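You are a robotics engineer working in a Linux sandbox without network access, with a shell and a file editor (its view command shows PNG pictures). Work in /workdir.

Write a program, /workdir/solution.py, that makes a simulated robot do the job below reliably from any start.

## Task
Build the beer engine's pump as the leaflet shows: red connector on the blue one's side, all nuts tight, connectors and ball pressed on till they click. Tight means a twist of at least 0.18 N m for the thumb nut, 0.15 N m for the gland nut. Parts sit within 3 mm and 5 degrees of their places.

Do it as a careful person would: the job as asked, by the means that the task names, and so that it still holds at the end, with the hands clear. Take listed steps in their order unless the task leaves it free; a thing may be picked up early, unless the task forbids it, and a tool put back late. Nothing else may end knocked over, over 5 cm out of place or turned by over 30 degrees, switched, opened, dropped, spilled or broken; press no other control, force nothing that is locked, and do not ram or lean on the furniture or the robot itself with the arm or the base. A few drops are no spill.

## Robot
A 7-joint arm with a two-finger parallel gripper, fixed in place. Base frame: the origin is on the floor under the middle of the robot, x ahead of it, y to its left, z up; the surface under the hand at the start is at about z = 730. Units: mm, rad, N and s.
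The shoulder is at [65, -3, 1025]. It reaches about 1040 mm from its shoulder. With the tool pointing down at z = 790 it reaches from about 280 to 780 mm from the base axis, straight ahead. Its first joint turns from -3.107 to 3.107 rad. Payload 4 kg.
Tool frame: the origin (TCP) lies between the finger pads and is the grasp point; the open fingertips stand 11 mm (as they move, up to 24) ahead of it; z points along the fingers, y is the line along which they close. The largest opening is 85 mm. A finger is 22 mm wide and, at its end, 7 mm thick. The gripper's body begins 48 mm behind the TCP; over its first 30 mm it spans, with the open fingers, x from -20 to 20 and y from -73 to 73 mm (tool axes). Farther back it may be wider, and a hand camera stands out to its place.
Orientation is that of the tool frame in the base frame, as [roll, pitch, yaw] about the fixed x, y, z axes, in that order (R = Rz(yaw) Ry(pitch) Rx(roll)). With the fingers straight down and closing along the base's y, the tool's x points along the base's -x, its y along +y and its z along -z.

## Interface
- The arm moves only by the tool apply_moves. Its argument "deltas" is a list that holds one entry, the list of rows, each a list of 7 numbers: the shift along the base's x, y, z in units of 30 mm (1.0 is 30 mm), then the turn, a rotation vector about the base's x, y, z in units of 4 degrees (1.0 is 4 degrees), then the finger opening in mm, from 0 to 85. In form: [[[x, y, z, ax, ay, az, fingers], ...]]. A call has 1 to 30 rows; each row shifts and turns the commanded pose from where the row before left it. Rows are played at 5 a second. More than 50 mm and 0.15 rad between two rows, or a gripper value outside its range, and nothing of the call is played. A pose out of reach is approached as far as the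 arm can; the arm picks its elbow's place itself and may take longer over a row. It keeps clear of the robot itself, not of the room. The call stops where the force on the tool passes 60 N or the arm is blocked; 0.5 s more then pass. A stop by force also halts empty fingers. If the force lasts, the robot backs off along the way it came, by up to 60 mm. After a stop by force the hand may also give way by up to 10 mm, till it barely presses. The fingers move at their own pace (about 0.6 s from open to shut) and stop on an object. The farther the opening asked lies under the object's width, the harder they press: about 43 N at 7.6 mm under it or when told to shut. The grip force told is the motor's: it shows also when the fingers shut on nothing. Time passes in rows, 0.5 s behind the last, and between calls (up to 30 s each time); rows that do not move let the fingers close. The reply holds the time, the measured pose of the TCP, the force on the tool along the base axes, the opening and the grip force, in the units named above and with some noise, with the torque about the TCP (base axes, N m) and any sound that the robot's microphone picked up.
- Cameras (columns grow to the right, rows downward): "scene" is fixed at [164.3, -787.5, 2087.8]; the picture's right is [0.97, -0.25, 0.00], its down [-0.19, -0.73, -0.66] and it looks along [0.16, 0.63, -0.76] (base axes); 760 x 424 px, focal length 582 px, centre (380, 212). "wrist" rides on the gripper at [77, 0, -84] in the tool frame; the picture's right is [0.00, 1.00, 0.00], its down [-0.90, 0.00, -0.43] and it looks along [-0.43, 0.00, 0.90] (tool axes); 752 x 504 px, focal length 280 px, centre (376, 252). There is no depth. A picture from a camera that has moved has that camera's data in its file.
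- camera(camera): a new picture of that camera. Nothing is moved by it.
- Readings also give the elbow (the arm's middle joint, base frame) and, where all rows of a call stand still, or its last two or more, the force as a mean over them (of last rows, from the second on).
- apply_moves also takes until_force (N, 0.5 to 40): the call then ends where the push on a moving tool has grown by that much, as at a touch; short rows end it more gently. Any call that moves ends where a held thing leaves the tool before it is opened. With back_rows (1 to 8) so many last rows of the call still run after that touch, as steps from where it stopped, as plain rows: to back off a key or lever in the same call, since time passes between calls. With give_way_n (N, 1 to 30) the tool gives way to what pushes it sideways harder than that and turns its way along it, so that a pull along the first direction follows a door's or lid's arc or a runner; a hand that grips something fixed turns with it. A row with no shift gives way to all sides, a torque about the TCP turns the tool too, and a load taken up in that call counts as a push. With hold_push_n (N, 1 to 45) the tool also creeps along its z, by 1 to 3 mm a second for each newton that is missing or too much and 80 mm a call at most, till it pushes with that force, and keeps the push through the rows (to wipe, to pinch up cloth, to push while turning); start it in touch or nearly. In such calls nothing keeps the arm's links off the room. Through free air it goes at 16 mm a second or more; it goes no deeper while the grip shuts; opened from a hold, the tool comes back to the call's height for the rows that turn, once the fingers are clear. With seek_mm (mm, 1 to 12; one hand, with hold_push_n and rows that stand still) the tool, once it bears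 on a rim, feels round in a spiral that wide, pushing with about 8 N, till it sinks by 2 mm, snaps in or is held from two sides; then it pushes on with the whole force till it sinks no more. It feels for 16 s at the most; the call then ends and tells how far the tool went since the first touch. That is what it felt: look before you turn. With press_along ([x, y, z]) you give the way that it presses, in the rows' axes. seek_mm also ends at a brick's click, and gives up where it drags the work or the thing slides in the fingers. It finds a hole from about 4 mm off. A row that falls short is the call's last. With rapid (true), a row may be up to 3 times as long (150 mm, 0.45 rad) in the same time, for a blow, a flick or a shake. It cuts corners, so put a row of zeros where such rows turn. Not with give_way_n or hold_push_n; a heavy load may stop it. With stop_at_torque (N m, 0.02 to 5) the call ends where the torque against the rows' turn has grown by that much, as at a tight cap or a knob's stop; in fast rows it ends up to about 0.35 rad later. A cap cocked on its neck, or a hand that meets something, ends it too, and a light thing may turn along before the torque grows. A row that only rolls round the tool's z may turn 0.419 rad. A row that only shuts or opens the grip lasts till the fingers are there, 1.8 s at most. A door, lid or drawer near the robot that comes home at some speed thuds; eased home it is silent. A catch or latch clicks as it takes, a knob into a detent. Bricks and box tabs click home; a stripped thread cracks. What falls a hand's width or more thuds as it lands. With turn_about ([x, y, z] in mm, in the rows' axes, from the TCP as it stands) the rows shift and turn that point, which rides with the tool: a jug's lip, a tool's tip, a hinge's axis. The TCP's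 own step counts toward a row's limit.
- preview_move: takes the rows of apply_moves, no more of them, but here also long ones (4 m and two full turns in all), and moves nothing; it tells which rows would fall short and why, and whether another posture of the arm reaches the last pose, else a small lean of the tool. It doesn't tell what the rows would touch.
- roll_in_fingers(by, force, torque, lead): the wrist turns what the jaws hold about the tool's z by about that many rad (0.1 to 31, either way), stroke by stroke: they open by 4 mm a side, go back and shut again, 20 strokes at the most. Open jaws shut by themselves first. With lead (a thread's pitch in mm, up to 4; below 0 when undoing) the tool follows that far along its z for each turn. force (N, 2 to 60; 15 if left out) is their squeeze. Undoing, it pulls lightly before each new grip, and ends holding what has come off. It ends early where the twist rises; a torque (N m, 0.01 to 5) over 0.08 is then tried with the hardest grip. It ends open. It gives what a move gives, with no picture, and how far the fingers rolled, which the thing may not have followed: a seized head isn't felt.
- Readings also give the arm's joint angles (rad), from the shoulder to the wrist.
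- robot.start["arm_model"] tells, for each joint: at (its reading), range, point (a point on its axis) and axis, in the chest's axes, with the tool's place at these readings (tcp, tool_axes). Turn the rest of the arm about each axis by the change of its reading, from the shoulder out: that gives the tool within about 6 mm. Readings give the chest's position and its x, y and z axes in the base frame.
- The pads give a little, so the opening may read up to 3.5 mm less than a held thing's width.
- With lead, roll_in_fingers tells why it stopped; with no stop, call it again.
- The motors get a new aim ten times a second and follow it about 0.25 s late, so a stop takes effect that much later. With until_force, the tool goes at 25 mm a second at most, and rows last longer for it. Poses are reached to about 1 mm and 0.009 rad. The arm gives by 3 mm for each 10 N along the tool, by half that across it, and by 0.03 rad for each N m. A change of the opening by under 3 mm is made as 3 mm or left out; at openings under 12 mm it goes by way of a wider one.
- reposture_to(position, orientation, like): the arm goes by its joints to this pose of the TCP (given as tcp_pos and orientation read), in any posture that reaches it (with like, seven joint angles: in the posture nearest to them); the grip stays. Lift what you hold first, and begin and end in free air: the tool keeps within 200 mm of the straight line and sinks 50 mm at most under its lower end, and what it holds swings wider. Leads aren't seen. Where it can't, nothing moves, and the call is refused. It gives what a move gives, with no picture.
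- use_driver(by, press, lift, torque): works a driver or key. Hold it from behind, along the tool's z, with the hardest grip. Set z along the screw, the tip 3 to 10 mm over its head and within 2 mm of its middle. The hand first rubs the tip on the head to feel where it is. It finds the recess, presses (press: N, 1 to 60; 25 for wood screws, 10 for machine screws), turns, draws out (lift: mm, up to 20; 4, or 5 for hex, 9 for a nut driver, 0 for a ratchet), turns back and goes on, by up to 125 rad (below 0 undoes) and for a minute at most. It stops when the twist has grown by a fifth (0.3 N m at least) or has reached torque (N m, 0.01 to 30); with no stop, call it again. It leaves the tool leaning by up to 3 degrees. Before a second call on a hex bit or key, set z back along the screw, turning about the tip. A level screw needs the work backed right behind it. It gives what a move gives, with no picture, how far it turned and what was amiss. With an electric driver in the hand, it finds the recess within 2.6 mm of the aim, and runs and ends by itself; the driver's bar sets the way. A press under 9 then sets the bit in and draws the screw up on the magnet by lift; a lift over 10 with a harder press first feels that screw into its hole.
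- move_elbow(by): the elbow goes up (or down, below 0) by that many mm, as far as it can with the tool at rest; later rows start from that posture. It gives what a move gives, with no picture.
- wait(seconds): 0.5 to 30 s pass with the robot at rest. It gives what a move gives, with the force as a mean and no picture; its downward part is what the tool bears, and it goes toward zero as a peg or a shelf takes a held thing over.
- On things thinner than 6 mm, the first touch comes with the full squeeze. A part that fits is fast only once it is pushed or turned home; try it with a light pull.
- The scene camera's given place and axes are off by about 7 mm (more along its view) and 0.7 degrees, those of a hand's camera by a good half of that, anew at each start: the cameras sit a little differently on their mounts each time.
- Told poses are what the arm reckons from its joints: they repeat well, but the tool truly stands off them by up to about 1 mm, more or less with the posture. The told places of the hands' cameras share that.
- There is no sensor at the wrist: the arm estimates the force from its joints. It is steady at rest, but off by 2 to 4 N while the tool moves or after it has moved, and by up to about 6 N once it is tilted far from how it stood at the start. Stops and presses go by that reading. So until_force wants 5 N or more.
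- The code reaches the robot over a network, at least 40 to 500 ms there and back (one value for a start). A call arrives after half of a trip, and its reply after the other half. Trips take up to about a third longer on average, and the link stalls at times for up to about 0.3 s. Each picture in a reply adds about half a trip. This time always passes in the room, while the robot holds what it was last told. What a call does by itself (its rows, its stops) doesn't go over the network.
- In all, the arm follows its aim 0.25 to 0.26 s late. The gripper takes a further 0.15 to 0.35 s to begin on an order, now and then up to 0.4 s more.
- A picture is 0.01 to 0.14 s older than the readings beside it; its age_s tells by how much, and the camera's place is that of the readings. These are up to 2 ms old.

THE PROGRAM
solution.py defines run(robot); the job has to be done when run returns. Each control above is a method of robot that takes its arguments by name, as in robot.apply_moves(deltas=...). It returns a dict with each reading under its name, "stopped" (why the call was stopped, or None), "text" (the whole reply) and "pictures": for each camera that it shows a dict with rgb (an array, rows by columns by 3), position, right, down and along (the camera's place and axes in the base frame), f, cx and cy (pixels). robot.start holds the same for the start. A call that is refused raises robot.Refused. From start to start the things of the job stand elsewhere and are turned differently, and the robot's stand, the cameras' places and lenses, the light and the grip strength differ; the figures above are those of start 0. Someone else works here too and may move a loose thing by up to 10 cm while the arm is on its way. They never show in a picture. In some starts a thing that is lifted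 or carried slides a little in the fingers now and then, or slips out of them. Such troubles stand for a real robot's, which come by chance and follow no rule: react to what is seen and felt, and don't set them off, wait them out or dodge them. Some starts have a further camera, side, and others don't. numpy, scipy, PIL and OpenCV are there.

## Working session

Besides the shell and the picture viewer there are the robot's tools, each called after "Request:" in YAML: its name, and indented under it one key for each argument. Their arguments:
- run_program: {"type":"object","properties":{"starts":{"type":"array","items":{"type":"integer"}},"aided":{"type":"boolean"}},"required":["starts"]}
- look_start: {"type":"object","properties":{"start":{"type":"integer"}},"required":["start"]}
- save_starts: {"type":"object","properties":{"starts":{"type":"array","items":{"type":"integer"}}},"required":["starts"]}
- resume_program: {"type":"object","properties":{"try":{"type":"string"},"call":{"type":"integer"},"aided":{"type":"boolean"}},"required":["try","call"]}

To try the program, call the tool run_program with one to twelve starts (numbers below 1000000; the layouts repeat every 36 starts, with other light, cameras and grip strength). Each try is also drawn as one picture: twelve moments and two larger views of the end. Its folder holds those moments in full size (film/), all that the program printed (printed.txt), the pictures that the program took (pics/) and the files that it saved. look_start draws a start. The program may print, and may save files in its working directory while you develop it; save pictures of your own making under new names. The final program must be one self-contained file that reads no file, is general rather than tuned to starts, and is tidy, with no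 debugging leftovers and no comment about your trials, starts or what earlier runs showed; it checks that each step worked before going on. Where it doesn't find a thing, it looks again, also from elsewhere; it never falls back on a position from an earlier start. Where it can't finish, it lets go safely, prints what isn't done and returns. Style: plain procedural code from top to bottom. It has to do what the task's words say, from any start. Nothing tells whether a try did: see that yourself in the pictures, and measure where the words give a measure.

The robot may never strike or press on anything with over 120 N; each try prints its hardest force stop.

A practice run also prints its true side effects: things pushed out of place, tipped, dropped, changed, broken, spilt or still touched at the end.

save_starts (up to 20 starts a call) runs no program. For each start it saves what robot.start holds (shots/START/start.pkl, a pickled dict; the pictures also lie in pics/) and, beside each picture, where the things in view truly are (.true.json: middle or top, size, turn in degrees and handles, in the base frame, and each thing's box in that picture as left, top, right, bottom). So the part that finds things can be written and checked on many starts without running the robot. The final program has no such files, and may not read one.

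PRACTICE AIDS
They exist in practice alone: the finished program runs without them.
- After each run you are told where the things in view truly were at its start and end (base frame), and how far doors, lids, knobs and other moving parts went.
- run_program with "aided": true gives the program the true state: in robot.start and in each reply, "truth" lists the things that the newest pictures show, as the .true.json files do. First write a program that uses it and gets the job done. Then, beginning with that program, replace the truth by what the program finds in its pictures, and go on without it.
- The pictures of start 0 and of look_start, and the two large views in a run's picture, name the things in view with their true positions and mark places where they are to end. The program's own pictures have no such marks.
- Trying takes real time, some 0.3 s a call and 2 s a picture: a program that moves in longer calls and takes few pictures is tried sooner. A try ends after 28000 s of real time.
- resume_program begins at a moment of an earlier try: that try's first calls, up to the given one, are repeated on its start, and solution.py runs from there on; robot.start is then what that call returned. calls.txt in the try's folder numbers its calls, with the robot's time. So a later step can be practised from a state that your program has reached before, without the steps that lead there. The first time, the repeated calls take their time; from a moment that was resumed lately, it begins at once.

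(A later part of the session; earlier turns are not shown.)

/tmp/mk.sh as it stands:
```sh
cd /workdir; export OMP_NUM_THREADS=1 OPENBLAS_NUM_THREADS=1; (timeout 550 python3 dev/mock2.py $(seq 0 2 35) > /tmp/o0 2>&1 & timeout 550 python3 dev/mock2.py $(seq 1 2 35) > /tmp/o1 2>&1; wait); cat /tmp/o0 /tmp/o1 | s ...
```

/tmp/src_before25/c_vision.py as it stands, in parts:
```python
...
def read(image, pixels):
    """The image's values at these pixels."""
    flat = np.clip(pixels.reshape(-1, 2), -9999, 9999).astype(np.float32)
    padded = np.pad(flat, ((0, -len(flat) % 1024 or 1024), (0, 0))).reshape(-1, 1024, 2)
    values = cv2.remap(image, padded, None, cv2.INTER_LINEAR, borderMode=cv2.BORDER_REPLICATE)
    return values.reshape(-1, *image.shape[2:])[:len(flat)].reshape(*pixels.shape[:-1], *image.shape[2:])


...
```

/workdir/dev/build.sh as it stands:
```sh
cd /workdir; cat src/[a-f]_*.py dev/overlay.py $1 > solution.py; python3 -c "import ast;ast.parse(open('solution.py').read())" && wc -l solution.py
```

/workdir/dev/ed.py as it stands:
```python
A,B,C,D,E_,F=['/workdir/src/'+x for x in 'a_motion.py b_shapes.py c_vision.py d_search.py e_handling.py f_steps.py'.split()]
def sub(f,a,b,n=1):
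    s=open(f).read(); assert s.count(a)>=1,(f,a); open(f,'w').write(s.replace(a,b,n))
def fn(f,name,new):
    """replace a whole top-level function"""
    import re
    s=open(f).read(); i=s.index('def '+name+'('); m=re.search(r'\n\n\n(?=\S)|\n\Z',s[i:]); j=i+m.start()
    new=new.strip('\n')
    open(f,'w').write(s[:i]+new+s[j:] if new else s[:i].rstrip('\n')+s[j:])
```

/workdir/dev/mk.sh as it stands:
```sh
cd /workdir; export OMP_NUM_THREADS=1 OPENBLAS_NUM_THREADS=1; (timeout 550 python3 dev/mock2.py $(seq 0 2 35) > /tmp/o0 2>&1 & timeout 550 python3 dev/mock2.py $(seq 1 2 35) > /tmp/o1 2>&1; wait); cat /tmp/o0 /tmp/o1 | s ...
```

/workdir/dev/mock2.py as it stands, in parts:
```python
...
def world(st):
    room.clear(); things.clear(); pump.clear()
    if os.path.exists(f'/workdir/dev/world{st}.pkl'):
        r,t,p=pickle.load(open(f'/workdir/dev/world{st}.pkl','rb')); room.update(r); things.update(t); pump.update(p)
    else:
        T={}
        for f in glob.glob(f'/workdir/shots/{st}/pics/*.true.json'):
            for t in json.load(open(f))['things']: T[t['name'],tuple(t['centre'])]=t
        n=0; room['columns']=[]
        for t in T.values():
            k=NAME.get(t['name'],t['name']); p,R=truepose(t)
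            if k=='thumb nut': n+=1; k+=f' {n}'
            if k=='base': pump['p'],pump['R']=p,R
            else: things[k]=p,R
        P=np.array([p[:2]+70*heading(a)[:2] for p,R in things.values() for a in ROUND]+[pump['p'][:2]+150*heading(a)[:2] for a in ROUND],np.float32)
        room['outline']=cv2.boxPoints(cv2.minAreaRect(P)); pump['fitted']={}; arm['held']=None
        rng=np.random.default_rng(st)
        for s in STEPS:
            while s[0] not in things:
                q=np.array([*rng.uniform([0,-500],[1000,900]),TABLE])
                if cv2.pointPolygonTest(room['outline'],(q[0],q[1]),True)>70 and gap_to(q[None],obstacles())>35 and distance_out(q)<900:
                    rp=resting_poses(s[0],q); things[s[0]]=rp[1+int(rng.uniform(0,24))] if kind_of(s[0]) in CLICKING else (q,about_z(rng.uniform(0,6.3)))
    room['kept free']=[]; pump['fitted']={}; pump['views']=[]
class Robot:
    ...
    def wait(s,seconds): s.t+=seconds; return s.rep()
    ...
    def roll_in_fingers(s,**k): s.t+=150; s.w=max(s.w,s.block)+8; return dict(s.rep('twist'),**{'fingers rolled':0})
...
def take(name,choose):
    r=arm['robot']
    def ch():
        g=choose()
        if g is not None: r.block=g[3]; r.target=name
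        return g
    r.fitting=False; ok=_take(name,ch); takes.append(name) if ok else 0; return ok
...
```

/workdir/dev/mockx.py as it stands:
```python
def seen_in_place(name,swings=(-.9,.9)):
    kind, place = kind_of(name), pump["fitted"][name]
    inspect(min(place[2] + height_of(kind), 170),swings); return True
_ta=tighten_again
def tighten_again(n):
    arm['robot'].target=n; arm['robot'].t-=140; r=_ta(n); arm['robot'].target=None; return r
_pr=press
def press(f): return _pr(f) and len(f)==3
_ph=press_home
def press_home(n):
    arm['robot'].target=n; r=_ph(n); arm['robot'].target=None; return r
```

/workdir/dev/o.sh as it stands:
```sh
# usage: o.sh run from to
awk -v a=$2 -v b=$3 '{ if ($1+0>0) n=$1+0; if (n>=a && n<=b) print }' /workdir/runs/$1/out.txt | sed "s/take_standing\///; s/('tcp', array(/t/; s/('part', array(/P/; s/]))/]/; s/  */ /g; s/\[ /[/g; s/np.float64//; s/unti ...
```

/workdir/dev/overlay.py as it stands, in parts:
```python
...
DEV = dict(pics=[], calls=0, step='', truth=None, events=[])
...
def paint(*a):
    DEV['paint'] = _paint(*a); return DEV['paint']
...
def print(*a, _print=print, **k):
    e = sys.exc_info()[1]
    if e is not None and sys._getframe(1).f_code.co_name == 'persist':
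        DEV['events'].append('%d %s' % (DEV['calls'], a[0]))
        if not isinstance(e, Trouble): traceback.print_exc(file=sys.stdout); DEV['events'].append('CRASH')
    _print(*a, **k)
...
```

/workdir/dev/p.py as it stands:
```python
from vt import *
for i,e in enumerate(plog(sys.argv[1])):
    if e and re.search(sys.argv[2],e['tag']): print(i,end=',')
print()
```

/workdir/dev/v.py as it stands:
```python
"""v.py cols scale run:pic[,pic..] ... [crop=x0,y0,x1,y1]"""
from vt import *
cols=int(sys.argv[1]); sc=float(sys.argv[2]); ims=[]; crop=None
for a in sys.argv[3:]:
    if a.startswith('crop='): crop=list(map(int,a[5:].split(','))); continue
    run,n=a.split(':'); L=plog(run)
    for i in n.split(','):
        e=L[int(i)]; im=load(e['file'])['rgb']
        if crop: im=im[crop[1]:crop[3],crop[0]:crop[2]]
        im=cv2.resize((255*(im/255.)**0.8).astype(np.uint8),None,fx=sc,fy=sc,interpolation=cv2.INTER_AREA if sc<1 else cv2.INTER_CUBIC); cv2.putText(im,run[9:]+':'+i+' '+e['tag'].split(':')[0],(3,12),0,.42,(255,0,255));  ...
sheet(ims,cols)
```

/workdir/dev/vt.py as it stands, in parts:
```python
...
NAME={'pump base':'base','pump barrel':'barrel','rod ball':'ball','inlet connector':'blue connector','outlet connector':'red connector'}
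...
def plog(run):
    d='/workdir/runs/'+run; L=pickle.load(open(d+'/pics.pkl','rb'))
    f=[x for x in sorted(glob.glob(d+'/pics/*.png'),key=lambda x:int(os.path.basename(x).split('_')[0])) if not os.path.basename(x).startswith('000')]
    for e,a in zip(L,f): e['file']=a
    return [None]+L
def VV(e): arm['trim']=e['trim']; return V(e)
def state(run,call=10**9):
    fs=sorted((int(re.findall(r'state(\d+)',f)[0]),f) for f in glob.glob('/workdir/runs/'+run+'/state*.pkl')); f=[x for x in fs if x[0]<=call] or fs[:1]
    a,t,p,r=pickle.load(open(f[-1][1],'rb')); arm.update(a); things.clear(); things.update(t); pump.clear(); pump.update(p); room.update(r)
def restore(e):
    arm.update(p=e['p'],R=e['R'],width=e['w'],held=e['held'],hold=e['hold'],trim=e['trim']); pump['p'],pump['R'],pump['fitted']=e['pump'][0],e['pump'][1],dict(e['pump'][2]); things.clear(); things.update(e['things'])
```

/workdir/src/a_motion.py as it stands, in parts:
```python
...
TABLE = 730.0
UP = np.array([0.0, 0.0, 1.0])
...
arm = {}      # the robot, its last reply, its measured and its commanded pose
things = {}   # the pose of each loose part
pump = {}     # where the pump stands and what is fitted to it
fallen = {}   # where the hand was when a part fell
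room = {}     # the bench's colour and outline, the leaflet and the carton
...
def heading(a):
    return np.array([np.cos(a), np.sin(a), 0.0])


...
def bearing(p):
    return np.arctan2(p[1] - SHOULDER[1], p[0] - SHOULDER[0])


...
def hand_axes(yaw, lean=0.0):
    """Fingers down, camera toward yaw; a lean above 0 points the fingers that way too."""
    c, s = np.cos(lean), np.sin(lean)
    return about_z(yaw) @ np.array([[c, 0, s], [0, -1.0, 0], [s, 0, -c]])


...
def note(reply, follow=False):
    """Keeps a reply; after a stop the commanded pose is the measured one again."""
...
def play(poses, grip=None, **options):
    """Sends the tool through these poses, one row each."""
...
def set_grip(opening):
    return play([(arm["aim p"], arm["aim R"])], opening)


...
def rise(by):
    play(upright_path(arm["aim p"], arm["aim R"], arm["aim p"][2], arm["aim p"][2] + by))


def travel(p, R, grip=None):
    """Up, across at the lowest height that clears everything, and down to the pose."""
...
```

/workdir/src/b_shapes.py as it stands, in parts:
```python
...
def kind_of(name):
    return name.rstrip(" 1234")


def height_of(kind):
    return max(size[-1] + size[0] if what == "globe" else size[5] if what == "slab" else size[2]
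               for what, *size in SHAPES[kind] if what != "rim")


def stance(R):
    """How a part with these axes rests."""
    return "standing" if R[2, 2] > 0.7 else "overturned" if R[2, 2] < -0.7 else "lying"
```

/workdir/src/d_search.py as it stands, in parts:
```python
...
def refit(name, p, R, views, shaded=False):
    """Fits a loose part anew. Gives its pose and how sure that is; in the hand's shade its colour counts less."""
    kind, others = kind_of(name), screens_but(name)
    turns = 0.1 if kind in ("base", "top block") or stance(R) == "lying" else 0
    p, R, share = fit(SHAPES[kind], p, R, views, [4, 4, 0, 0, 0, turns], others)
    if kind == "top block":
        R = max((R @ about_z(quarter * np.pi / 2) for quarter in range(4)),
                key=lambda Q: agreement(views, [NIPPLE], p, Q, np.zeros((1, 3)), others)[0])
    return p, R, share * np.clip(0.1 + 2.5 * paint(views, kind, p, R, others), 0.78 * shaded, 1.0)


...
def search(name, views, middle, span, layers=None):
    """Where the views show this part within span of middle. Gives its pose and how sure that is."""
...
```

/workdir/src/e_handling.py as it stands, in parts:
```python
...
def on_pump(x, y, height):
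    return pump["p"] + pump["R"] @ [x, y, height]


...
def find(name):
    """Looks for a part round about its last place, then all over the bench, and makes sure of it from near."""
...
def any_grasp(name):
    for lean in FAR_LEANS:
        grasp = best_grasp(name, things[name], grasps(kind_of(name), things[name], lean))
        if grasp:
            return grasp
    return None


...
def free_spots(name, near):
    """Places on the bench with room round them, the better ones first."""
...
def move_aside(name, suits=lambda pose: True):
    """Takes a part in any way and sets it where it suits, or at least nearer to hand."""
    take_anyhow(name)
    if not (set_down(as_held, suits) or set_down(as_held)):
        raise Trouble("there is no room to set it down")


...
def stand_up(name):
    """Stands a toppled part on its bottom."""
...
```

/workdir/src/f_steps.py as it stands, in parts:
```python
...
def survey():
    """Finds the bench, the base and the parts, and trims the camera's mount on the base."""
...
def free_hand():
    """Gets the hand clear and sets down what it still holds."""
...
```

```bash
cd /workdir; sed -i "s/    room\['kept free'\]=\[\]; pump\['fitted'\]={}; pump\['views'\]=\[\]/    room['kept free']=[]; pump['fitted']={}; pump['views']=[]; pump['clicked']=set()/" dev/mock2.py; bash dev/mk.sh 30
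```

```text
    blue [do_step, do_step, put_on, take_to_fit, take_standing, stand_up, take, take, look_from, travel]   !reach 695 q6 2.10
    red [do_step, do_step, put_on, take_to_fit, take_standing, stand_up, take, take, look_from, travel]   !reach 716 q6 2.09
    blue [do_step, do_step, put_on, take_to_fit, take_standing, stand_up, take, take, travel]   !flip [ 0.97  0.53  0.    2.4   1.51  0.89 -2.87] [ 0.9   0.63  0.    2.41 -1.48 -0.89  0.14]
    ball [do_step, do_step, put_on, take_to_fit, take_standing, stand_up, set_down]   !gap 5.0 z -0.1
    blue [do_step, do_step, put_on, take_to_fit, take_standing, stand_up, take, take, look_from, travel]   !reach 726 q6 2.10
     [survey]   !flip [-0.27  0.4   0.    1.25 -0.    1.49 -2.99] [-0.24  0.38  0.    1.27 -0.    1.49  3.13]
    blue [do_step, do_step, put_on, feel_in, feel_in, lower]   !flip [-0.06  0.46  0.    2.37  1.43  0.03  1.62] [-0.06  0.47  0.    2.38 -1.35 -0.03 -1.88]
     [survey]   !flip [-0.1   0.24  0.    1.3  -0.    1.59 -3.05] [-0.07  0.24  0.    1.32 -0.    1.59  3.08]
    ball [do_step, do_step, put_on, take_to_fit, take_standing, stand_up, set_down]   !gap 5.0 z -0.1
    blue [do_step, do_step, put_on, feel_in, feel_in, lower]   !flip [ 0.74  0.42  0.    2.42 -1.43  0.06 -1.52] [ 0.74  0.43  0.    2.42  1.53 -0.06  1.81]
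    blue [do_step, do_step, put_on, take_to_fit, take_standing, stand_up, take, take, look_from, travel]   !reach 684 q6 2.08
    red [do_step, do_step, put_on, take_to_fit, take_standing, stand_up, take, take, look_from, travel]   !reach 723 q6 2.15
    ball [do_step, do_step, put_on, take_to_fit, take_standing, stand_up, take, take, look_from, travel]   !reach 724 q6 2.10
    ball [do_step, do_step, put_on, take_to_fit, take_standing, stand_up, set_down]   !gap 5.0 z -0.1
    ball [do_step, do_step, put_on, take_to_fit, take_standing, stand_up, take, take, look_from, travel]   !reach 726 q6 2.08
    ball [do_step, do_step, put_on, take_to_fit, take_standing, stand_up, set_down]   !gap 5.0 z -0.1
     [survey]   !flip [-0.15  0.22  0.    1.3   0.    1.62 -2.99] [-0.12  0.22  0.    1.32  0.    1.61  3.14]
    red [do_step, do_step, put_on, take_to_fit, take_standing, stand_up, take, take, travel]   !flip [-1.31  0.55  0.    2.19 -1.49  0.86  2.61] [-1.26  0.64  0.    2.19  1.52 -0.84 -0.4 ]
36
```

```bash
cd /workdir/dev; cat > t19.py <<'EOF'
"""fallen-part search on the drop pictures"""
from vt import *
for run in ['024_start%s'%s for s in sys.argv[1:]]:
    L=plog(run); state(run)
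    idx=[i for i,e in enumerate(L) if e and e['tag'].startswith('drop') and e['tag'].endswith(':look_from/look')]
    for i in idx[1::2]:
        e=L[i]; name=e['tag'].split(':')[0][7:]; k=kind_of(name); restore(e); spot=things.pop(name)[0]; fallen.clear(); fallen[name]=spot
        c=[x for x in e['truth'] if NAME.get(x['name'],x['name'])==k]
        if not c: continue
        x=min(c,key=lambda x:np.linalg.norm(x['centre']-spot)); t=time.time()
        p,R,sure=search(name,[VV(L[i-1]),VV(e)],spot,200)
        print(run[9:],i,name,'true',x['tilt'],'| found',p is not None and ('%.0f err %.1f sure %.2f'%(np.degrees(np.arccos(R[2,2])),np.linalg.norm(p+R[:,2]*height_of(k)/2-x['centre']),sure)),'%.1fs'%(time.time()-t),flush=True)
EOF
export OMP_NUM_THREADS=1 OPENBLAS_NUM_THREADS=1; (python3 t19.py 0 3 30 > /tmp/h0 2>&1 & python3 t19.py 9 13 > /tmp/h1 2>&1; wait); cat /tmp/h0 /tmp/h1 | sort -k3,4
```

```text
0 66 barrel true 90 | found 90 err 2.6 sure 0.41 1.0s
3 62 barrel true 0 | found 90 err 34.5 sure 0.27 1.1s
3 82 barrel true 90 | found 90 err 2.3 sure 0.32 1.1s
30 62 barrel true 90 | found 90 err 38.0 sure 0.26 1.0s
9 62 barrel true 89 | found 90 err 2.5 sure 0.37 1.1s
0 27 flap valve true 180 | found 180 err 0.8 sure 0.98 0.2s
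13 27 flap valve true 180 | found 180 err 0.8 sure 0.94 0.2s
3 27 flap valve true 180 | found 180 err 0.9 sure 0.93 0.2s
30 27 flap valve true 0 | found 0 err 0.9 sure 0.83 0.2s
9 27 flap valve true 180 | found 180 err 1.4 sure 0.97 0.2s
0 22 foot valve true 90 | found 90 err 1.4 sure 0.69 0.5s
13 22 foot valve true 90 | found 90 err 0.5 sure 0.76 0.2s
3 22 foot valve true 90 | found 90 err 1.3 sure 0.65 0.7s
30 22 foot valve true 90 | found 90 err 1.9 sure 0.74 0.3s
9 22 foot valve true 90 | found 90 err 0.7 sure 0.76 0.4s
0 56 gland nut true 0 | found 0 err 1.2 sure 0.67 0.3s
0 81 gland nut true 0 | found 0 err 1.1 sure 0.66 0.8s
13 100 gland nut true 180 | found 180 err 1.0 sure 0.70 0.4s
3 52 gland nut true 180 | found 180 err 1.3 sure 0.58 0.9s
30 52 gland nut true 180 | found 180 err 6.3 sure 0.58 1.1s
9 52 gland nut true 0 | found 0 err 1.3 sure 0.72 0.3s
9 77 gland nut true 0 | found 0 err 1.1 sure 0.70 0.3s
0 51 gland seal true 90 | found 90 err 0.7 sure 0.73 0.3s
13 94 gland seal true 180 | found 0 err 0.3 sure 0.87 0.2s
3 47 gland seal true 0 | found 0 err 0.7 sure 0.87 0.2s
3 77 gland seal true 90 | found 90 err 1.1 sure 0.75 0.2s
30 47 gland seal true 180 | found 0 err 2.0 sure 0.91 0.3s
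9 47 gland seal true 90 | found 90 err 0.5 sure 0.74 0.3s
0 61 piston true 97 | found 97 err 0.5 sure 0.75 0.7s
13 106 piston true 96 | found 97 err 2.5 sure 0.70 0.4s
3 57 piston true 97 | found 97 err 6.7 sure 0.59 1.9s
30 57 piston true 97 | found 97 err 2.0 sure 0.70 0.3s
9 57 piston true 101 | found 97 err 4.9 sure 0.64 2.2s
0 41 thumb nut 1 true 0 | found 0 err 0.6 sure 0.77 0.4s
0 46 thumb nut 2 true 0 | found 0 err 0.7 sure 0.78 0.3s
0 71 thumb nut 1 true 90 | found 90 err 0.9 sure 0.76 0.2s
0 76 thumb nut 2 true 0 | found 0 err 0.5 sure 0.77 0.3s
13 37 thumb nut 1 true 0 | found 0 err 0.9 sure 0.89 0.4s
3 37 thumb nut 1 true 0 | found 0 err 0.5 sure 0.64 1.1s
3 42 thumb nut 2 true 0 | found 180 err 201.3 sure 0.73 0.3s
3 67 thumb nut 1 true 0 | found 0 err 0.5 sure 0.77 0.3s
3 72 thumb nut 2 true 0 | found 0 err 74.1 sure 0.76 0.3s
30 37 thumb nut 1 true 0 | found 0 err 0.7 sure 0.82 0.2s
30 42 thumb nut 2 true 0 | found 0 err 0.6 sure 0.80 0.5s
9 37 thumb nut 1 true 0 | found 0 err 1.3 sure 0.82 0.3s
9 42 thumb nut 2 true 0 | found 0 err 0.8 sure 0.81 0.4s
9 67 thumb nut 1 true 0 | found 0 err 1.2 sure 0.81 0.3s
9 72 thumb nut 2 true 0 | found 0 err 1.4 sure 0.81 0.3s
0 36 top seal true 180 | found 0 err 0.5 sure 0.80 0.3s
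13 32 top seal true 13 | found 0 err 6.6 sure 0.65 0.4s
3 32 top seal true 180 | found 180 err 0.6 sure 0.75 0.1s
30 32 top seal true 0 | found 0 err 0.9 sure 0.86 0.2s
9 32 top seal true 180 | found 180 err 0.7 sure 0.81 0.2s
```

```bash
cd /workdir; python3 - <<'EOF'
exec(open('/workdir/dev/ed.py').read())
sub(D,'''    return p, R, share * np.clip(0.1 + 2.5 * paint(views, kind, p, R, others), 0.78 * shaded, 1.0)''','''    least = 0.78 if shaded or kind == "barrel" and name in fallen else 0
    return p, R, share * np.clip(0.1 + 2.5 * paint(views, kind, p, R, others), least, 1.0)''')
EOF
cat > dev/x5.py <<'EOF'
def _run(robot):
    arm.update({"robot": robot, "held": None, "grip": 85.0, "trim": np.zeros(6), "failed poses": []}); pump.update({"fitted": {}, "clicked": set()}); room.update({"columns": [], "kept free": []})
    note(robot.start, True); print(list(robot.roll_in_fingers(by=0.1).keys())); note(robot.wait(seconds=.5), True); survey(); DEV['step'] = 'x'
    pickle.dump(({k: v for k, v in arm.items() if k not in ('robot', 'reply') and not isinstance(k, tuple)}, things, {k: v for k, v in pump.items() if k != 'views'}, room), open('state0.pkl', 'wb'))
    N = {'barrel': 'pump barrel', 'ball': 'rod ball', 'blue connector': 'inlet connector', 'red connector': 'outlet connector'}
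    for name, onbase in (('foot valve', 0), ('flap valve', 0), ('top seal', 0), ('thumb nut 1', 1), ('gland seal', 0), ('gland nut', 0), ('piston', 0), ('barrel', 0)):
        DEV['step'] = 'drop ' + name; c0 = DEV['calls']; print('==', name)
        try:
            if not take(name, lambda: any_grasp(name)): continue
            spot = free_spots(name, things[name][0])[0]; a = bearing(spot); lean0 = np.arctan2(arm['hold'][1][0, 2], -arm['hold'][1][2, 2])
            if onbase: spot = on_pump(0, 66, 0)
            R = hand_axes(a, lean0); q = spot + UP * (150 if not onbase else 60) - R @ arm['hold'][0]; side = heading(a + np.pi / 2)
            if onbase: R = hand_axes(np.arctan2(pump['R'][1, 0], pump['R'][0, 0]) + np.pi / 2, lean0); q = spot + UP * 14 - R @ arm['hold'][0]
            travel(q - side * (90 if not onbase else 0), R); op = arm['opening']; k = kind_of(name); arm['held'] = None
            if onbase: set_grip(op)
            else: play([(q + side * s, R) for s in (-60, -25, 10, 45)], op)
            del things[name]; fallen[name] = arm['p'] * [1, 1, 0] + UP * TABLE; rise(30)
            def tr():
                c = [t for t in DEV['truth'] if t['name'] == N.get(k, k)]
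                t = min(c, key=lambda t: np.linalg.norm(t['centre'] - things[name][0])); return '%d/%s z%d' % (t['tilt'], stance(things[name][1])[0], t['centre'][2] - 730)
            find(name); s = tr(); stand_up(name)
            if onbase: move_aside(name); find(name)
            DEV['events'].append('%s %s>%s %d' % (name[:7], s, tr(), DEV['calls'] - c0))
        except Exception as e:
            traceback.print_exc(file=sys.stdout); DEV['events'].append('%s %s' % (name[:7], e))
            try: free_hand()
            except Exception: arm['held'] = None; set_grip(85); rise(40)
EOF
bash dev/build.sh dev/x5.py
```

```text
1739 solution.py
```

Request:
run_program:
  starts: [0,13,30]
  aided: true

```text
start 0: the program ran to its end; ended at 1012 s after 591 calls; force stops 0; side effects: none; picture: runs/025_start0/film.png
truly, at the start (base frame, mm): pump base middle [454.0, 313.0, 808.0], turned -45.0 degrees; foot valve middle [163.0, 487.0, 743.0], turned 89.0 degrees; bottom seal middle [322.0, 201.0, 734.0], turned 8.0 degrees; pump barrel middle [240.0, 554.0, 777.0], turned -149.0 degrees; piston middle [326.0, 431.0, 810.0], turned 6.0 degrees; top seal middle [233.0, 381.0, 734.0], turned -171.0 degrees; top block middle [661.0, 226.0, 747.0], turned -14.0 degrees; gland seal middle [827.0, 154.0, 734.0], turned -123.0 degrees; thumb nut middle [374.0, 118.0, 737.0], turned 51.0 degrees; thumb nut middle [538.0, 190.0, 737.0], turned 18.0 degrees; thumb nut middle [634.0, 41.0, 737.0], turned -98.0 degrees; thumb nut middle [541.0, 59.0, 737.0], turned 58.0 degrees; gland nut middle [565.0, -24.0, 741.0], turned -83.0 degrees; rod ball middle [590.0, 108.0, 739.0], turned -22.0 degrees; inlet connector middle [470.0, 67.0, 739.0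], turned 133.0 degrees; outlet connector middle [850.0, 89.0, 739.0], turned 123.0 degrees
truly, at the end (base frame, mm): pump base middle [454.0, 313.0, 808.0], turned -45.0 degrees; foot valve middle [109.0, 478.0, 743.0], turned 5.0 degrees; bottom seal middle [700.0, -161.0, 734.0], turned -42.0 degrees; pump barrel middle [342.0, 510.0, 756.0], turned -84.0 degrees; piston middle [417.0, 297.0, 764.0], turned 34.0 degrees; top seal middle [247.0, 333.0, 734.0], turned -104.0 degrees; top block middle [661.0, 226.0, 747.0], turned -14.0 degrees; gland seal middle [677.0, -53.0, 734.0], turned -5.0 degrees; thumb nut middle [522.0, 123.0, 737.0], turned 42.0 degrees; thumb nut middle [354.0, 474.0, 737.0], turned 48.0 degrees; thumb nut middle [634.0, 41.0, 737.0], turned -98.0 degrees; thumb nut middle [422.0, 113.0, 737.0], turned 126.0 degrees; gland nut middle [537.0, -71.0, 741.0], turned -75.0 degrees; rod ball middle [713.0, 77.0, 739.0], turned -1.0 degrees; inlet connector middle [538.0, 23.0, 739.0], turned 93.0 degrees; outlet connector middle [850.0, 89.0, 739.0], turned 123.0 degrees
0 fitted; drop foot valve@54 heard: thud; foot va 90/l z8>0/s z13 80; drop flap valve@135 heard: thud; flap va 0/s z6>0/s z6 32; drop top seal@166 heard: thud; top sea it does not show on the fingers; thumb n 31/s z11>0/s z7 68; drop gland seal@290 heard: thud; gland s 90/l z10>0/s z4 70; drop gland nut@353 heard: thud; gland n 0/s z11>0/s z11 28; piston the hand cannot get at it; drop barrel@516 heard: thud; barrel it does not show on the fingers

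start 13: the program ran to its end; ended at 801 s after 419 calls; force stops 0; side effects: eng gland on the floor; picture: runs/025_start13/film.png
truly, at the start (base frame, mm): pump base middle [353.0, 294.0, 808.0], turned -46.0 degrees; foot valve middle [498.0, 595.0, 743.0], turned -128.0 degrees; bottom seal middle [140.0, 463.0, 734.0], turned 146.0 degrees; pump barrel middle [410.0, 432.0, 777.0], turned 20.0 degrees; piston middle [374.0, 504.0, 810.0], turned 154.0 degrees; flap valve middle [278.0, 391.0, 736.0], turned 128.0 degrees; top seal middle [29.0, 642.0, 734.0], turned 36.0 degrees; top block middle [550.0, 324.0, 747.0], turned -137.0 degrees; gland seal middle [636.0, 115.0, 734.0], turned -40.0 degrees; thumb nut middle [609.0, 533.0, 737.0], turned 101.0 degrees; thumb nut middle [530.0, 153.0, 737.0], turned 158.0 degrees; thumb nut middle [439.0, 213.0, 737.0], turned 54.0 degrees; thumb nut middle [700.0, 300.0, 737.0], turned 157.0 degrees; gland nut middle [642.0, 9.0, 741.0], turned 37.0 degrees; rod ball middle [616.0, 385.0, 739.0], turned -27.0 degrees; inlet connector middle [464.0, 109.0, 739.0], turned -51.0 degrees
truly, at the end (base frame, mm): pump base middle [353.0, 294.0, 808.0], turned -46.0 degrees; foot valve middle [214.0, 558.0, 743.0], turned 150.0 degrees; bottom seal middle [140.0, 463.0, 734.0], turned 146.0 degrees; pump barrel middle [704.0, 14.0, 756.0], turned -152.0 degrees; piston middle [365.0, 494.0, 810.0], turned 163.0 degrees; flap valve middle [196.0, 648.0, 736.0], turned 164.0 degrees; top seal middle [168.0, 570.0, 734.0], turned 32.0 degrees; top block middle [550.0, 324.0, 747.0], turned -137.0 degrees; gland seal middle [718.0, 80.0, 734.0], turned -21.0 degrees; thumb nut middle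 [609.0, 533.0, 737.0], turned 101.0 degrees; thumb nut middle [243.0, 436.0, 737.0], turned -149.0 degrees; thumb nut middle [700.0, 300.0, 737.0], turned 157.0 degrees; rod ball middle [616.0, 385.0, 739.0], turned -27.0 degrees; inlet connector middle [464.0, 109.0, 739.0], turned -51.0 degrees; outlet connector middle [672.0, 225.0, 739.0], turned 132.0 degrees
0 fitted; drop foot valve@57 heard: thud; foot va 90/l z8>180/s z13 72; drop flap valve@126 heard: thud; flap va 0/s z6>0/s z6 31; drop top seal@160 heard: thud; top sea 0/s z4>0/s z4 33; thumb n 31/s z11>0/s z7 80; drop gland seal@271 heard: thud; gland s 0/s z4>0/s z4 33; drop gland nut@301 heard: thud; gland n 0/s z11>0/s z11 28; drop piston@331 heard: thud; piston 0/s z80>0/s z80 33; drop barrel@363 heard: thud, thud; drop barrel@364 heard: thud; barrel it is not to be found

start 30: the program ran to its end; ended at 740 s after 475 calls; force stops 0; side effects: eng packing on the floor; picture: runs/025_start30/film.png
truly, at the start (base frame, mm): pump base middle [399.0, 438.0, 808.0], turned 104.0 degrees; foot valve middle [374.0, 754.0, 743.0], turned 45.0 degrees; bottom seal middle [147.0, 764.0, 734.0], turned 152.0 degrees; pump barrel middle [226.0, 705.0, 777.0], turned 21.0 degrees; piston middle [18.0, 654.0, 810.0], turned -14.0 degrees; flap valve middle [411.0, 857.0, 736.0], turned 95.0 degrees; top seal middle [194.0, 472.0, 734.0], turned -177.0 degrees; top block middle [679.0, 228.0, 747.0], turned 115.0 degrees; gland seal middle [336.0, 306.0, 734.0], turned 112.0 degrees; thumb nut middle [360.0, 630.0, 737.0], turned -136.0 degrees; thumb nut middle [710.0, 28.0, 737.0], turned 176.0 degrees; thumb nut middle [528.0, 370.0, 737.0], turned -10.0 degrees; thumb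 nut middle [491.0, 178.0, 737.0], turned 49.0 degrees; gland nut middle [643.0, 418.0, 741.0], turned 41.0 degrees; rod ball middle [597.0, 132.0, 739.0], turned 74.0 degrees; inlet connector middle [551.0, 163.0, 739.0], turned -62.0 degrees
truly, at the end (base frame, mm): pump base middle [399.0, 438.0, 808.0], turned 104.0 degrees; foot valve middle [138.0, 575.0, 743.0], turned 68.0 degrees; bottom seal middle [147.0, 764.0, 734.0], turned 152.0 degrees; pump barrel middle [275.0, 446.0, 782.0], turned 66.0 degrees; piston middle [188.0, 561.0, 748.0], turned 48.0 degrees; flap valve middle [241.0, 572.0, 736.0], turned 84.0 degrees; top seal middle [241.0, 477.0, 734.0], turned -179.0 degrees; top block middle [679.0, 228.0, 747.0], turned 115.0 degrees; thumb nut middle [360.0, 630.0, 737.0], turned -136.0 degrees; thumb nut middle [710.0, 28.0, 737.0], turned 176.0 degrees; thumb nut middle [458.0, 260.0, 737.0], turned 72.0 degrees; gland nut middle [646.0, 300.0, 741.0], turned 34.0 degrees; rod ball middle [597.0, 132.0, 739.0], turned 74.0 degrees; inlet connector middle [551.0, 163.0, 739.0], turned -62.0 degrees; outlet connector middle [569.0, 481.0, 739.0], turned 112.0 degrees
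0 fitted; drop foot valve@62 heard: thud; foot va 90/l z8>180/s z13 100; drop flap valve@150 stopped in row 1: the held thing left the tool; the commande; flap va 0/s z6>0/s z6 44; drop top seal@198 heard: thud; top sea it does not show on the fingers; drop thumb nut 1@251 heard: thud | stopped in row 15: the held thing left the too; thumb n it slipped out of the fingers; drop gland seal@267 heard: thud; drop gland seal@268 heard: thud; gland s it is not to be found; drop gland nut@322 heard: thud; gland
```

```bash
cd /workdir; head -2 runs/025_start0/out.txt | cut -c1-400; bash dev/o.sh 025_start30 140 152 170; echo; bash dev/o.sh 025_start30 198 256 170 | grep -v "find/"
```

```text
  1 3s  roll_in_fingers  ('tcp', array([ 267. ,  374.6, 1036.4])) F [0.3 0.  0. ] w 0.0 34.0 q [-0.04  0.01  1.31  2.07] fingers rolled: 0.0 | stopped: the jaws are shut, and hold nothing
['stopped', 'text', 'time', 'tcp_pos', 'orientation', 'wrist_force', 'mean force', 'moment', 'gripper_width', 'grip_force', 'joint angles', 'elbow', 'chest position', 'chest axes', 'fingers rolled', 'strokes', 'truth', 'pictures']
 140 240s take/lf/travel t[379.9, 769. , 923.5] F [-1.8 -1.8 0.6] w 36.4 0.0 q [0.16 -0.38 0.43 0.32] 
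 141 241s take/lf/travel t[379.7, 768.6, 851.1] F [-2.8 -1.7 0.7] w 36.4 0.0 q [0.09 -0.38 0.28 0.36] 
 142 pic 44 take/lf/look
 > confirm flap valve True [411.25 858.07 730. ] [0. 0. 1.] 0.85
 143 243s take/travel t[408.6, 847.2, 780. ] F [-3.6 -2.5 1.7] w 36.4 0.0 q [0.2 -0.37 0.51 0.23] 
 144 pic 45 take/look
 > confirm flap valve True [411.5 857.43 730. ] [0. 0. 1.] 0.71
 > confirm flap valve True [411.44 857.72 730. ] [0. 0. 1.] 0.73
 145 244s take uf=12 t[408.2, 846.4, 761.6] F [-4.3 -1.7 2.8] w 36.4 0.1 q [0.18 -0.37 0.47 0.24] 
 149 248s take t[407.8, 847.1, 759.2] F [-2.5 -1.3 1.9] w 36.4 0.1 q [0.2 -0.36 0.48 0.23] 
 150 250s take/set_grip t[408.2, 847.1, 759.8] F [-1.7 0.2 1.7] w 19.2 2.5 q [0.19 -0.36 0.49 0.24] stopped in row 1: the held thing left the tool; the commanded pose is 
 151 251s take/pause wait t[408. , 846.6, 759.9] F [-2.1 -1. 1.3] w 18.5 0.5 q [0.19 -0.36 0.49 0.24] 
 152 252s take/set_grip t[407.8, 846.7, 759.5] F [-2.4 -1.5 0.9] w 36.9 0.0 q [0.19 -0.36 0.49 0.24] 

 198 316s t[154.5, 513.4, 908.3] F [-2. -0.6 0.8] w 13.5 0.0 q [-0.19 0.13 1.08 -0.19] heard: thud
 199 317s rise t[155.2, 513.4, 938.3] F [-2.7 0.1 1.3] w 13.5 0.0 q [-0.2 0.12 1.16 -0.18] 
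 > search top seal [241.25 475.12 738.9 ] [0. 0. -1.] 0.82
 > search top seal [241.97 475.14 738.9 ] [0. 0. -1.] 0.75
 215 346s stand_up/take/lf/travel t[199.7, 427.4, 885.3] F [-1.7 -1.1 0.6] w 70.7 0.1 q [0.1 0.21 0.46 -0.64] 
 216 347s stand_up/take/lf/travel t[200.4, 427.2, 855.5] F [-1.9 -2.9 2. ] w 70.7 0.1 q [0.12 0.23 0.36 -0.66] 
 217 pic 66 stand_up/take/lf/look
 > confirm top seal True [242.04 474.91 738.9 ] [0. 0. -1.] 0.74
 218 353s stand_up/take/travel t[231.1, 464.3, 787.9] F [-2.7 -2.5 1.7] w 70.7 0.0 q [-0.82 2.52 1.83 -2.69] 
 219 355s stand_up/take/travel move_elbow t[231. , 464.3, 787.8] F [-3.6 -1.5 1.6] w 70.7 0.1 q [-0.41 2.48 1.55 -3.06] 
 220 356s stand_up/take/travel t[230.7, 464.3, 772.7] F [-3.2 -1.1 3.2] w 70.7 0.0 q [-0.45 2.5 1.62 -3.02] 
 221 pic 67 stand_up/take/look
 > confirm top seal True [242.21 474.93 738.9 ] [0. 0. -1.] 0.86
 > confirm top seal True [242.2 474.93 738.9 ] [0. 0. -1.] 0.81
 222 357s stand_up/take uf=12 t[231.5, 464.3, 754. ] F [-1. -1.8 0.4] w 70.7 0.1 q [-0.48 2.53 1.68 -2.99] 
 224 359s stand_up/take t[231.3, 462.5, 750.1] F [-1.9 -2. 2.3] w 70.7 0.1 q [-0.51 2.54 1.71 -2.97] 
 225 360s stand_up/take/set_grip t[231.4, 462.7, 751. ] F [-2.8 -0.7 1.2] w 53.3 1.0 q [-0.51 2.54 1.71 -2.97] 
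 226 361s stand_up/take/pause wait t[231.4, 462.7, 750.8] F [-2.6 -0.9 1.3] w 53.3 1.1 q [-0.51 2.54 1.71 -2.97] 
 227 363s stand_up/take P[73.46, 125.51, 37.03] F [-3.1 -2. 1.8] w 52.8 0.0 q [-0.6 2.5 1.71 -2.89] 
 228 pic 68 stand_up/take/look
Traceback (most recent call last):
 File "solution.py", line 1733, in _run
 find(name); s = tr(); stand_up(name)
 ~~~~~~~~^^^^^^
 File "solution.py", line 1185, in stand_up
 if take(name, lambda: raising_grasp(name, things[name]:
 ~~~~^^^^^^^^^^^^^^^^^^^^^^^^^^^^^^^^^^^^^^^^^^^^^^^^^
 File "solution.py", line 1080, in take
 p, R, _ = check_hold(look())
 ~~~~~~~~~~^^^^^^^^
 File "solution.py", line 1672, in _w
 r = g(*a, **k);
 File "solution.py", line 1019, in check_hold
 raise Trouble("it does not show on the fingers")
<run_path>.Trouble: it does not show on the fingers
 229 364s free_hand/rise P[72.99, 126.16, 66.39] F [-2.9 -2.2 1.8] w 52.8 0.0 q [-0.66 2.45 1.66 -2.85] 
 230 368s free_hand/set_down/travel P[-176.09, -75.79, 193.07] F [-1.5 -2.4 1.7] w 52.8 0.0 q [-0.69 2.11 1.22 -2.67] 
 231 369s free_hand/set_down/travel move_elbow P[-176.28, -75.08, 193.13] F [-2.8 -2.1 2.1] w 52.8 0.0 q [-0.23 2.17 0.98 -2.83] 
 232 371s free_hand/set_down/travel P[-175.51, -75.05, 28.49] F [-2.9 -1.9 2.5] w 52.8 0.0 q [-0.55 2.41 1.63 -2.95] 
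 233 372s free_hand/set_down uf=8 P[-175.89, -75.9 , 13.83] F [-2.8 -2.5 2.9] w 52.8 0.0 q [-0.59 2.45 1.69 -2.92] 
 234 374s free_hand/set_down uf=6 P[-175.95, -75.76, 7.79] F [0.2 -3.9 1.8] w 52.8 0.0 q [-0.58 2.46 1.69 -2.92] 
 235 375s free_hand/set_down/let_go/set_grip t[481.6, 278.8, 749.9] F [0. -3.9 1.6] w 70.7 0.0 q [-0.58 2.46 1.69 -2.92] 
 236 376s free_hand/set_down/let_go/rise t[481.3, 278.8, 790.1] F [-0.8 -1.9 2. ] w 70.7 0.1 q [-0.64 2.39 1.65 -2.88] 
== thumb nut 1
 237 380s take/lf/travel t[490.5, 181. , 886. ] F [-3.3 -2.5 1.7] w 43.9 0.1 q [-1.23 0.89 1.24 -0.8 ] 
 238 382s take/lf/travel move_elbow t[490. , 181.3, 885.7] F [-1.4 -1.5 -0.1] w 43.9 0.0 q [-0.27 0.17 0.93 -0.2 ] 
 239 pic 69 take/lf/look
 > confirm thumb nut 1 True [491.94 178.67 730. ] [0. 0. 1.] 0.79
 240 384s take/travel t[491.1, 180.4, 783.8] F [-2.9 -1.2 0.8] w 43.9 0.0 q [-0.21 0.23 0.67 -0.24] 
 241 pic 70 take/look
 > confirm thumb nut 1 True [491.85 178.41 730. ] [0. 0. 1.] 0.85
 > confirm thumb nut 1 True [491.86 178.43 730. ] [0. 0. 1.] 0.82
 242 385s take uf=12 t[491. , 179.6, 763.7] F [-0.7 -1.5 1.2] w 43.9 0.1 q [-0.2 0.24 0.61 -0.25] 
 246 388s take t[491.6, 178.5, 761.9] F [-2.2 -0.8 1.7] w 43.9 0.0 q [-0.2 0.24 0.62 -0.24] 
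 247 390s take/set_grip t[491.7, 178.5, 762.1] F [-2.3 -1. 1.7] w 26.0 28.7 q [-0.2 0.24 0.62 -0.24] 
 248 391s take/pause wait t[491.7, 178.5, 762.1] F [-2.4 -0.9 1.7] w 26.0 28.8 q [-0.2 0.24 0.62 -0.24] 
 249 393s take P[-275.18, -45.83, 28.3 ] F [-1.9 -1.5 1.3] w 26.0 28.9 q [-0.22 0.22 0.69 -0.23] 
 250 pic 71 take/look
 > check_hold thumb nut 1 [0.38 -0.3 -0. ] 0.9
 251 397s travel P[-169.4, -27.2, 178.3] F [-0.9 -0.6 1.5] w 0.0 21.2 q [-0.54 0.31 1.13 0.55] heard: thud | stopped in row 15: the held thing left the tool; the commande
 252 pic 72 travel/look
Traceback (most recent call last):
 File "solution.py", line 1726, in _run
 travel(q - side * (90 if not onbase else 0), R); op = arm['opening']; k = kind_of(name); arm['held'] = None
 ~~~~~~^^^^^^^^^^^^^^^^^^^^^^^^^^^^^^^^^^^^^^^^^
 File "solution.py", line 289, in travel
 stop = play(poses, grip)
 File "solution.py", line 173, in play
 check_hold(look())
 ~~~~~~~~~~^^^^^^^^
 File "solution.py", line 1672, in _w
 r = g(*a, **k);
 File "solution.py", line 1024, in check_hold
 raise Trouble("it slipped out of the fingers")
<run_path>.Trouble: it slipped out of the fingers
 253 398s free_hand/set_grip t[449.4, 275.9, 940.6] F [-2.8 -1.4 2.1] w 12.0 0.1 q [-0.54 0.31 1.13 0.56] 
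 254 399s free_hand/rise t[449.3, 275.5, 970.4] F [-1.6 -0.7 1.9] w 12.0 0.1 q [-0.56 0.29 1.2 0.57] 
== gland seal
 255 402s take/lf/travel t[335.2, 306.5, 881.4] F [-1. 1.5 2.1] w 35.9 0.1 q [-0.32 0.19 0.84 -0.49] 
 256 pic 73 take/lf/look
 > confirm gland seal True [335.66 307.02 730. ] [0. 0. 1.] 0.87
```

```bash
cd /workdir/dev; python3 p.py 025_start0 "drop top seal.*take/look$"; python3 p.py 025_start0 "drop foot valve.*stand_up.*take/look$";python3 p.py 025_start13 "drop foot valve.*find";  python3 p.py 025_start30 "drop foot valve.*find"; bash o.sh 025_start0 185 200 170; grep -n "piston\|barrel" ../runs/025_start30/printed.txt | cut -c1-50; python3 - <<'EOF'
from vt import *
for r in ('025_start0','025_start13','025_start30'):
    for l in open('/workdir/runs/%s/out.txt'%r):
        if l.startswith('==') or 'Trouble:' in l or '> search' in l and ('barrel' in l or 'piston' in l or 'foot' in l): print(r[9:],l.rstrip()[:120])
EOF
```

```text
52,53,62,63,
29,30,32,33,
21,22,23,24,25,26,27,31,32,33,34,35,36,37,
23,24,25,26,27,28,29,37,38,39,40,41,42,43,
 185 pic 61 stand_up/take/lf/look
 > confirm top seal True [247.32 334.88 738.9 ] [0. 0. -1.] 0.71
 186 339s stand_up/take/travel t[239.3, 349.7, 789.8] F [-1.5 1. 0.5] w 71.3 0.0 q [0.47 0.2 1.53 -2.5 ] 
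 187 340s stand_up/take/travel t[238.9, 349.2, 774.5] F [-1.3 0.1 0.8] w 70.7 0.1 q [0.46 0.19 1.51 -2.5 ] 
 188 pic 62 stand_up/take/look
 > confirm top seal True [247.26 334.65 738.9 ] [0. 0. -1.] 0.74
 > confirm top seal True [247.31 334.66 738.9 ] [0. 0. -1.] 0.73
 189 342s stand_up/take uf=12 t[239.3, 349.3, 755.5] F [-1.5 -1. 1.8] w 70.7 0.1 q [0.46 0.18 1.49 -2.52] 
 192 345s stand_up/take t[239.1, 348. , 751.5] F [-0.9 -1. 2. ] w 70.7 0.0 q [0.46 0.17 1.49 -2.52] 
 193 346s stand_up/take/set_grip t[239. , 348.1, 751.6] F [-0.4 -0.9 2.5] w 53.3 0.0 q [0.46 0.17 1.49 -2.52] 
 194 348s stand_up/take/pause wait t[239.1, 347.9, 751.5] F [-1. -1.1 2.7] w 53.3 0.5 q [0.46 0.17 1.49 -2.52] 
 195 349s stand_up/take P[-161.94, -149.73, 37.77] F [-1.8 -0.5 -1.3] w 53.3 0.0 q [0.47 0.19 1.51 -2.5 ] 
 196 pic 63 stand_up/take/look
Traceback (most recent call last):
 File "solution.py", line 1733, in _run
 find(name); s = tr(); stand_up(name)
 ~~~~~~~~^^^^^^
 File "solution.py", line 1185, in stand_up
 if take(name, lambda: raising_grasp(name, things[name]:
 ~~~~^^^^^^^^^^^^^^^^^^^^^^^^^^^^^^^^^^^^^^^^^^^^^^^^^
 File "solution.py", line 1080, in take
 p, R, _ = check_hold(look())
 ~~~~~~~~~~^^^^^^^^
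 File "solution.py", line 1672, in _w
 r = g(*a, **k);
 File "solution.py", line 1019, in check_hold
 raise Trouble("it does not show on the fingers")
<run_path>.Trouble: it does not show on the fingers
 197 351s free_hand/rise P[-161.79, -149.7 , 67.27] F [-1.9 -1.3 0.5] w 52.7 0.1 q [0.48 0.2 1.54 -2.48] 
 198 354s free_hand/set_down/travel P[-227.61, -177.28, 30.47] F [0.5 -1.3 2.4] w 52.7 0.1 q [0.12 0.61 1.33 -2.74] 
 199 355s free_hand/set_down uf=8 P[-227.45, -177.6 , 15.07] F [0.1 0.3 3.5] w 52.7 0.1 q [0.12 0.61 1.32 -2.75] 
 200 357s free_hand/set_down uf=6 P[-227.48, -177.47, 9.64] F [0.5 -0.9 2.1] w 52.7 0.1 q [0.13 0.61 1.31 -2.76] 
0     > search foot valve [163.85 487.71 730.  ] [0. 0. 1.] 0.74
0     > search piston [327.47 430.58 730.  ] [0. 0. 1.] 0.81
0     > search barrel [240.05 553.83 730.  ] [0. 0. 1.] 0.45
0 == foot valve
0     > search foot valve [128.51 520.97 737.89] [ 0.98 -0.22  0.  ] 0.66
0     > search foot valve [128.76 521.04 737.89] [ 0.98 -0.2   0.  ] 0.69
0     > search foot valve [109.52 477.61 730.  ] [0. 0. 1.] 0.73
0     > search foot valve [109.21 478.07 730.  ] [0. 0. 1.] 0.86
0 == flap valve
0 == top seal
0 <run_path>.Trouble: it does not show on the fingers
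0 == thumb nut 1
0 == gland seal
0 == gland nut
0 == piston
0     > search piston [456.59 282.41 754.6 ] [0. 0. 1.] 0.51
0     > search piston [433.18 238.96 760.49] [ 0.76  0.64 -0.13] 0.46
0 <run_path>.Trouble: the hand cannot get at it
0 == barrel
0     > search barrel [388.06 518.14 754.96] [-0.99 -0.16  0.  ] 0.39
0     > search barrel [294.67 509.47 754.96] [1.   0.05 0.  ] 0.35
0 <run_path>.Trouble: it does not show on the fingers
13     > search foot valve [498.61 594.41 730.  ] [0. 0. 1.] 0.73
13     > search piston [374.55 504.42 730.  ] [0. 0. 1.] 0.82
13     > search barrel [409.87 431.19 730.  ] [0. 0. 1.] 0.62
13 == foot valve
13     > search foot valve [242.37 532.29 737.89] [ 0.95 -0.33  0.  ] 0.76
13     > search foot valve [267.74 523.49 737.89] [-0.94  0.34  0.  ] 0.73
13     > search foot valve [214.53 558.62 730.  ] [0. 0. 1.] 0.71
13     > search foot valve [214.22 558.87 730.  ] [0. 0. 1.] 0.86
13 == flap valve
13 == top seal
13 == thumb nut 1
13 == gland seal
13 == gland nut
13 == piston
13     > search piston [365.73 493.95 730.  ] [0. 0. 1.] 0.87
13     > search piston [365.44 494.11 730.  ] [0. 0. 1.] 0.72
13 == barrel
13     > search barrel [697.01  25.93 754.96] [ 0.46 -0.89  0.  ] 0.36
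13     > search barrel [724.24 -21.91 754.96] [-0.25  0.97  0.  ] 0.23
13     > search barrel [435.07 235.18 754.96] [-0.73 -0.68  0.  ] 0.2
13     > search barrel [725.91 -27.87 754.96] [-0.46  0.89  0.  ] 0.51
13     > search barrel [711.41 -36.04 754.96] [-0.5   0.87  0.  ] 0.24
13 <run_path>.Trouble: it is not to be found
30     > search foot valve [373.95 755.01 730.  ] [0. 0. 1.] 0.88
30     > search piston [ 17.79 655.69 730.  ] [0. 0. 1.] 0.79
30     > search barrel [226.37 704.98 730.  ] [0. 0. 1.] 0.59
30 == foot valve
30     > search foot valve [321.34 822.52 730.  ] [0. 0. 1.] 0.9
30     > search foot valve [143.06 523.05 737.89] [0.72 0.69 0.  ] 0.74
30     > search foot valve [142.95 522.91 737.89] [0.72 0.69 0.  ] 0.61
30     > search foot valve [137.78 576.01 730.  ] [0. 0. 1.] 0.73
30     > search foot valve [137.77 576.37 730.  ] [0. 0. 1.] 0.78
30 == flap valve
30 == top seal
30 <run_path>.Trouble: it does not show on the fingers
30 == thumb nut 1
30 <run_path>.Trouble: it slipped out of the fingers
30 == gland seal
30 <run_path>.Trouble: it is not to be found
30 == gland nut
30 == piston
30     > search piston [233.02 496.96 753.89] [-0.56  0.82 -0.13] 0.52
30     > search piston [230.62 497.02 753.89] [-0.52  0.84 -0.13] 0.37
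30     > search piston [338.34 498.03 760.49] [ 0.2  -0.97 -0.13] 0.3
30     > search piston [333.87 496.92 760.49] [ 0.21 -0.97 -0.13] 0.33
30     > search piston [355.03 508.63 760.49] [ 0.28 -0.95 -0.13] 0.28
30 <run_path>.Trouble: it is not to be found
30 == barrel
30     > search barrel [281.68 441.69 730.  ] [0. 0. 1.] 0.44
30     > search barrel [216.36 508.33 754.96] [ 0.68 -0.73  0.  ] 0.24
30     > search barrel [282.59 440.06 730.  ] [0. 0. 1.] 0.39
30     > search barrel [274.26 425.44 754.96] [-0.5   0.86  0.  ] 0.26
30     > search barrel [282.86 440.2  730.  ] [0. 0. 1.] 0.4
30     > search barrel [259.4  399.72 754.96] [-0.24  0.97  0.  ] 0.24
30 <run_path>.Trouble: it is not to be found
```

```bash
cd /workdir/dev; python3 v.py 4 1.25 crop=256,150,496,390 025_start0:25,26,27,63 025_start13:25,26,27,37 025_start30:27,28,29,68
```

```text
(no output)
```

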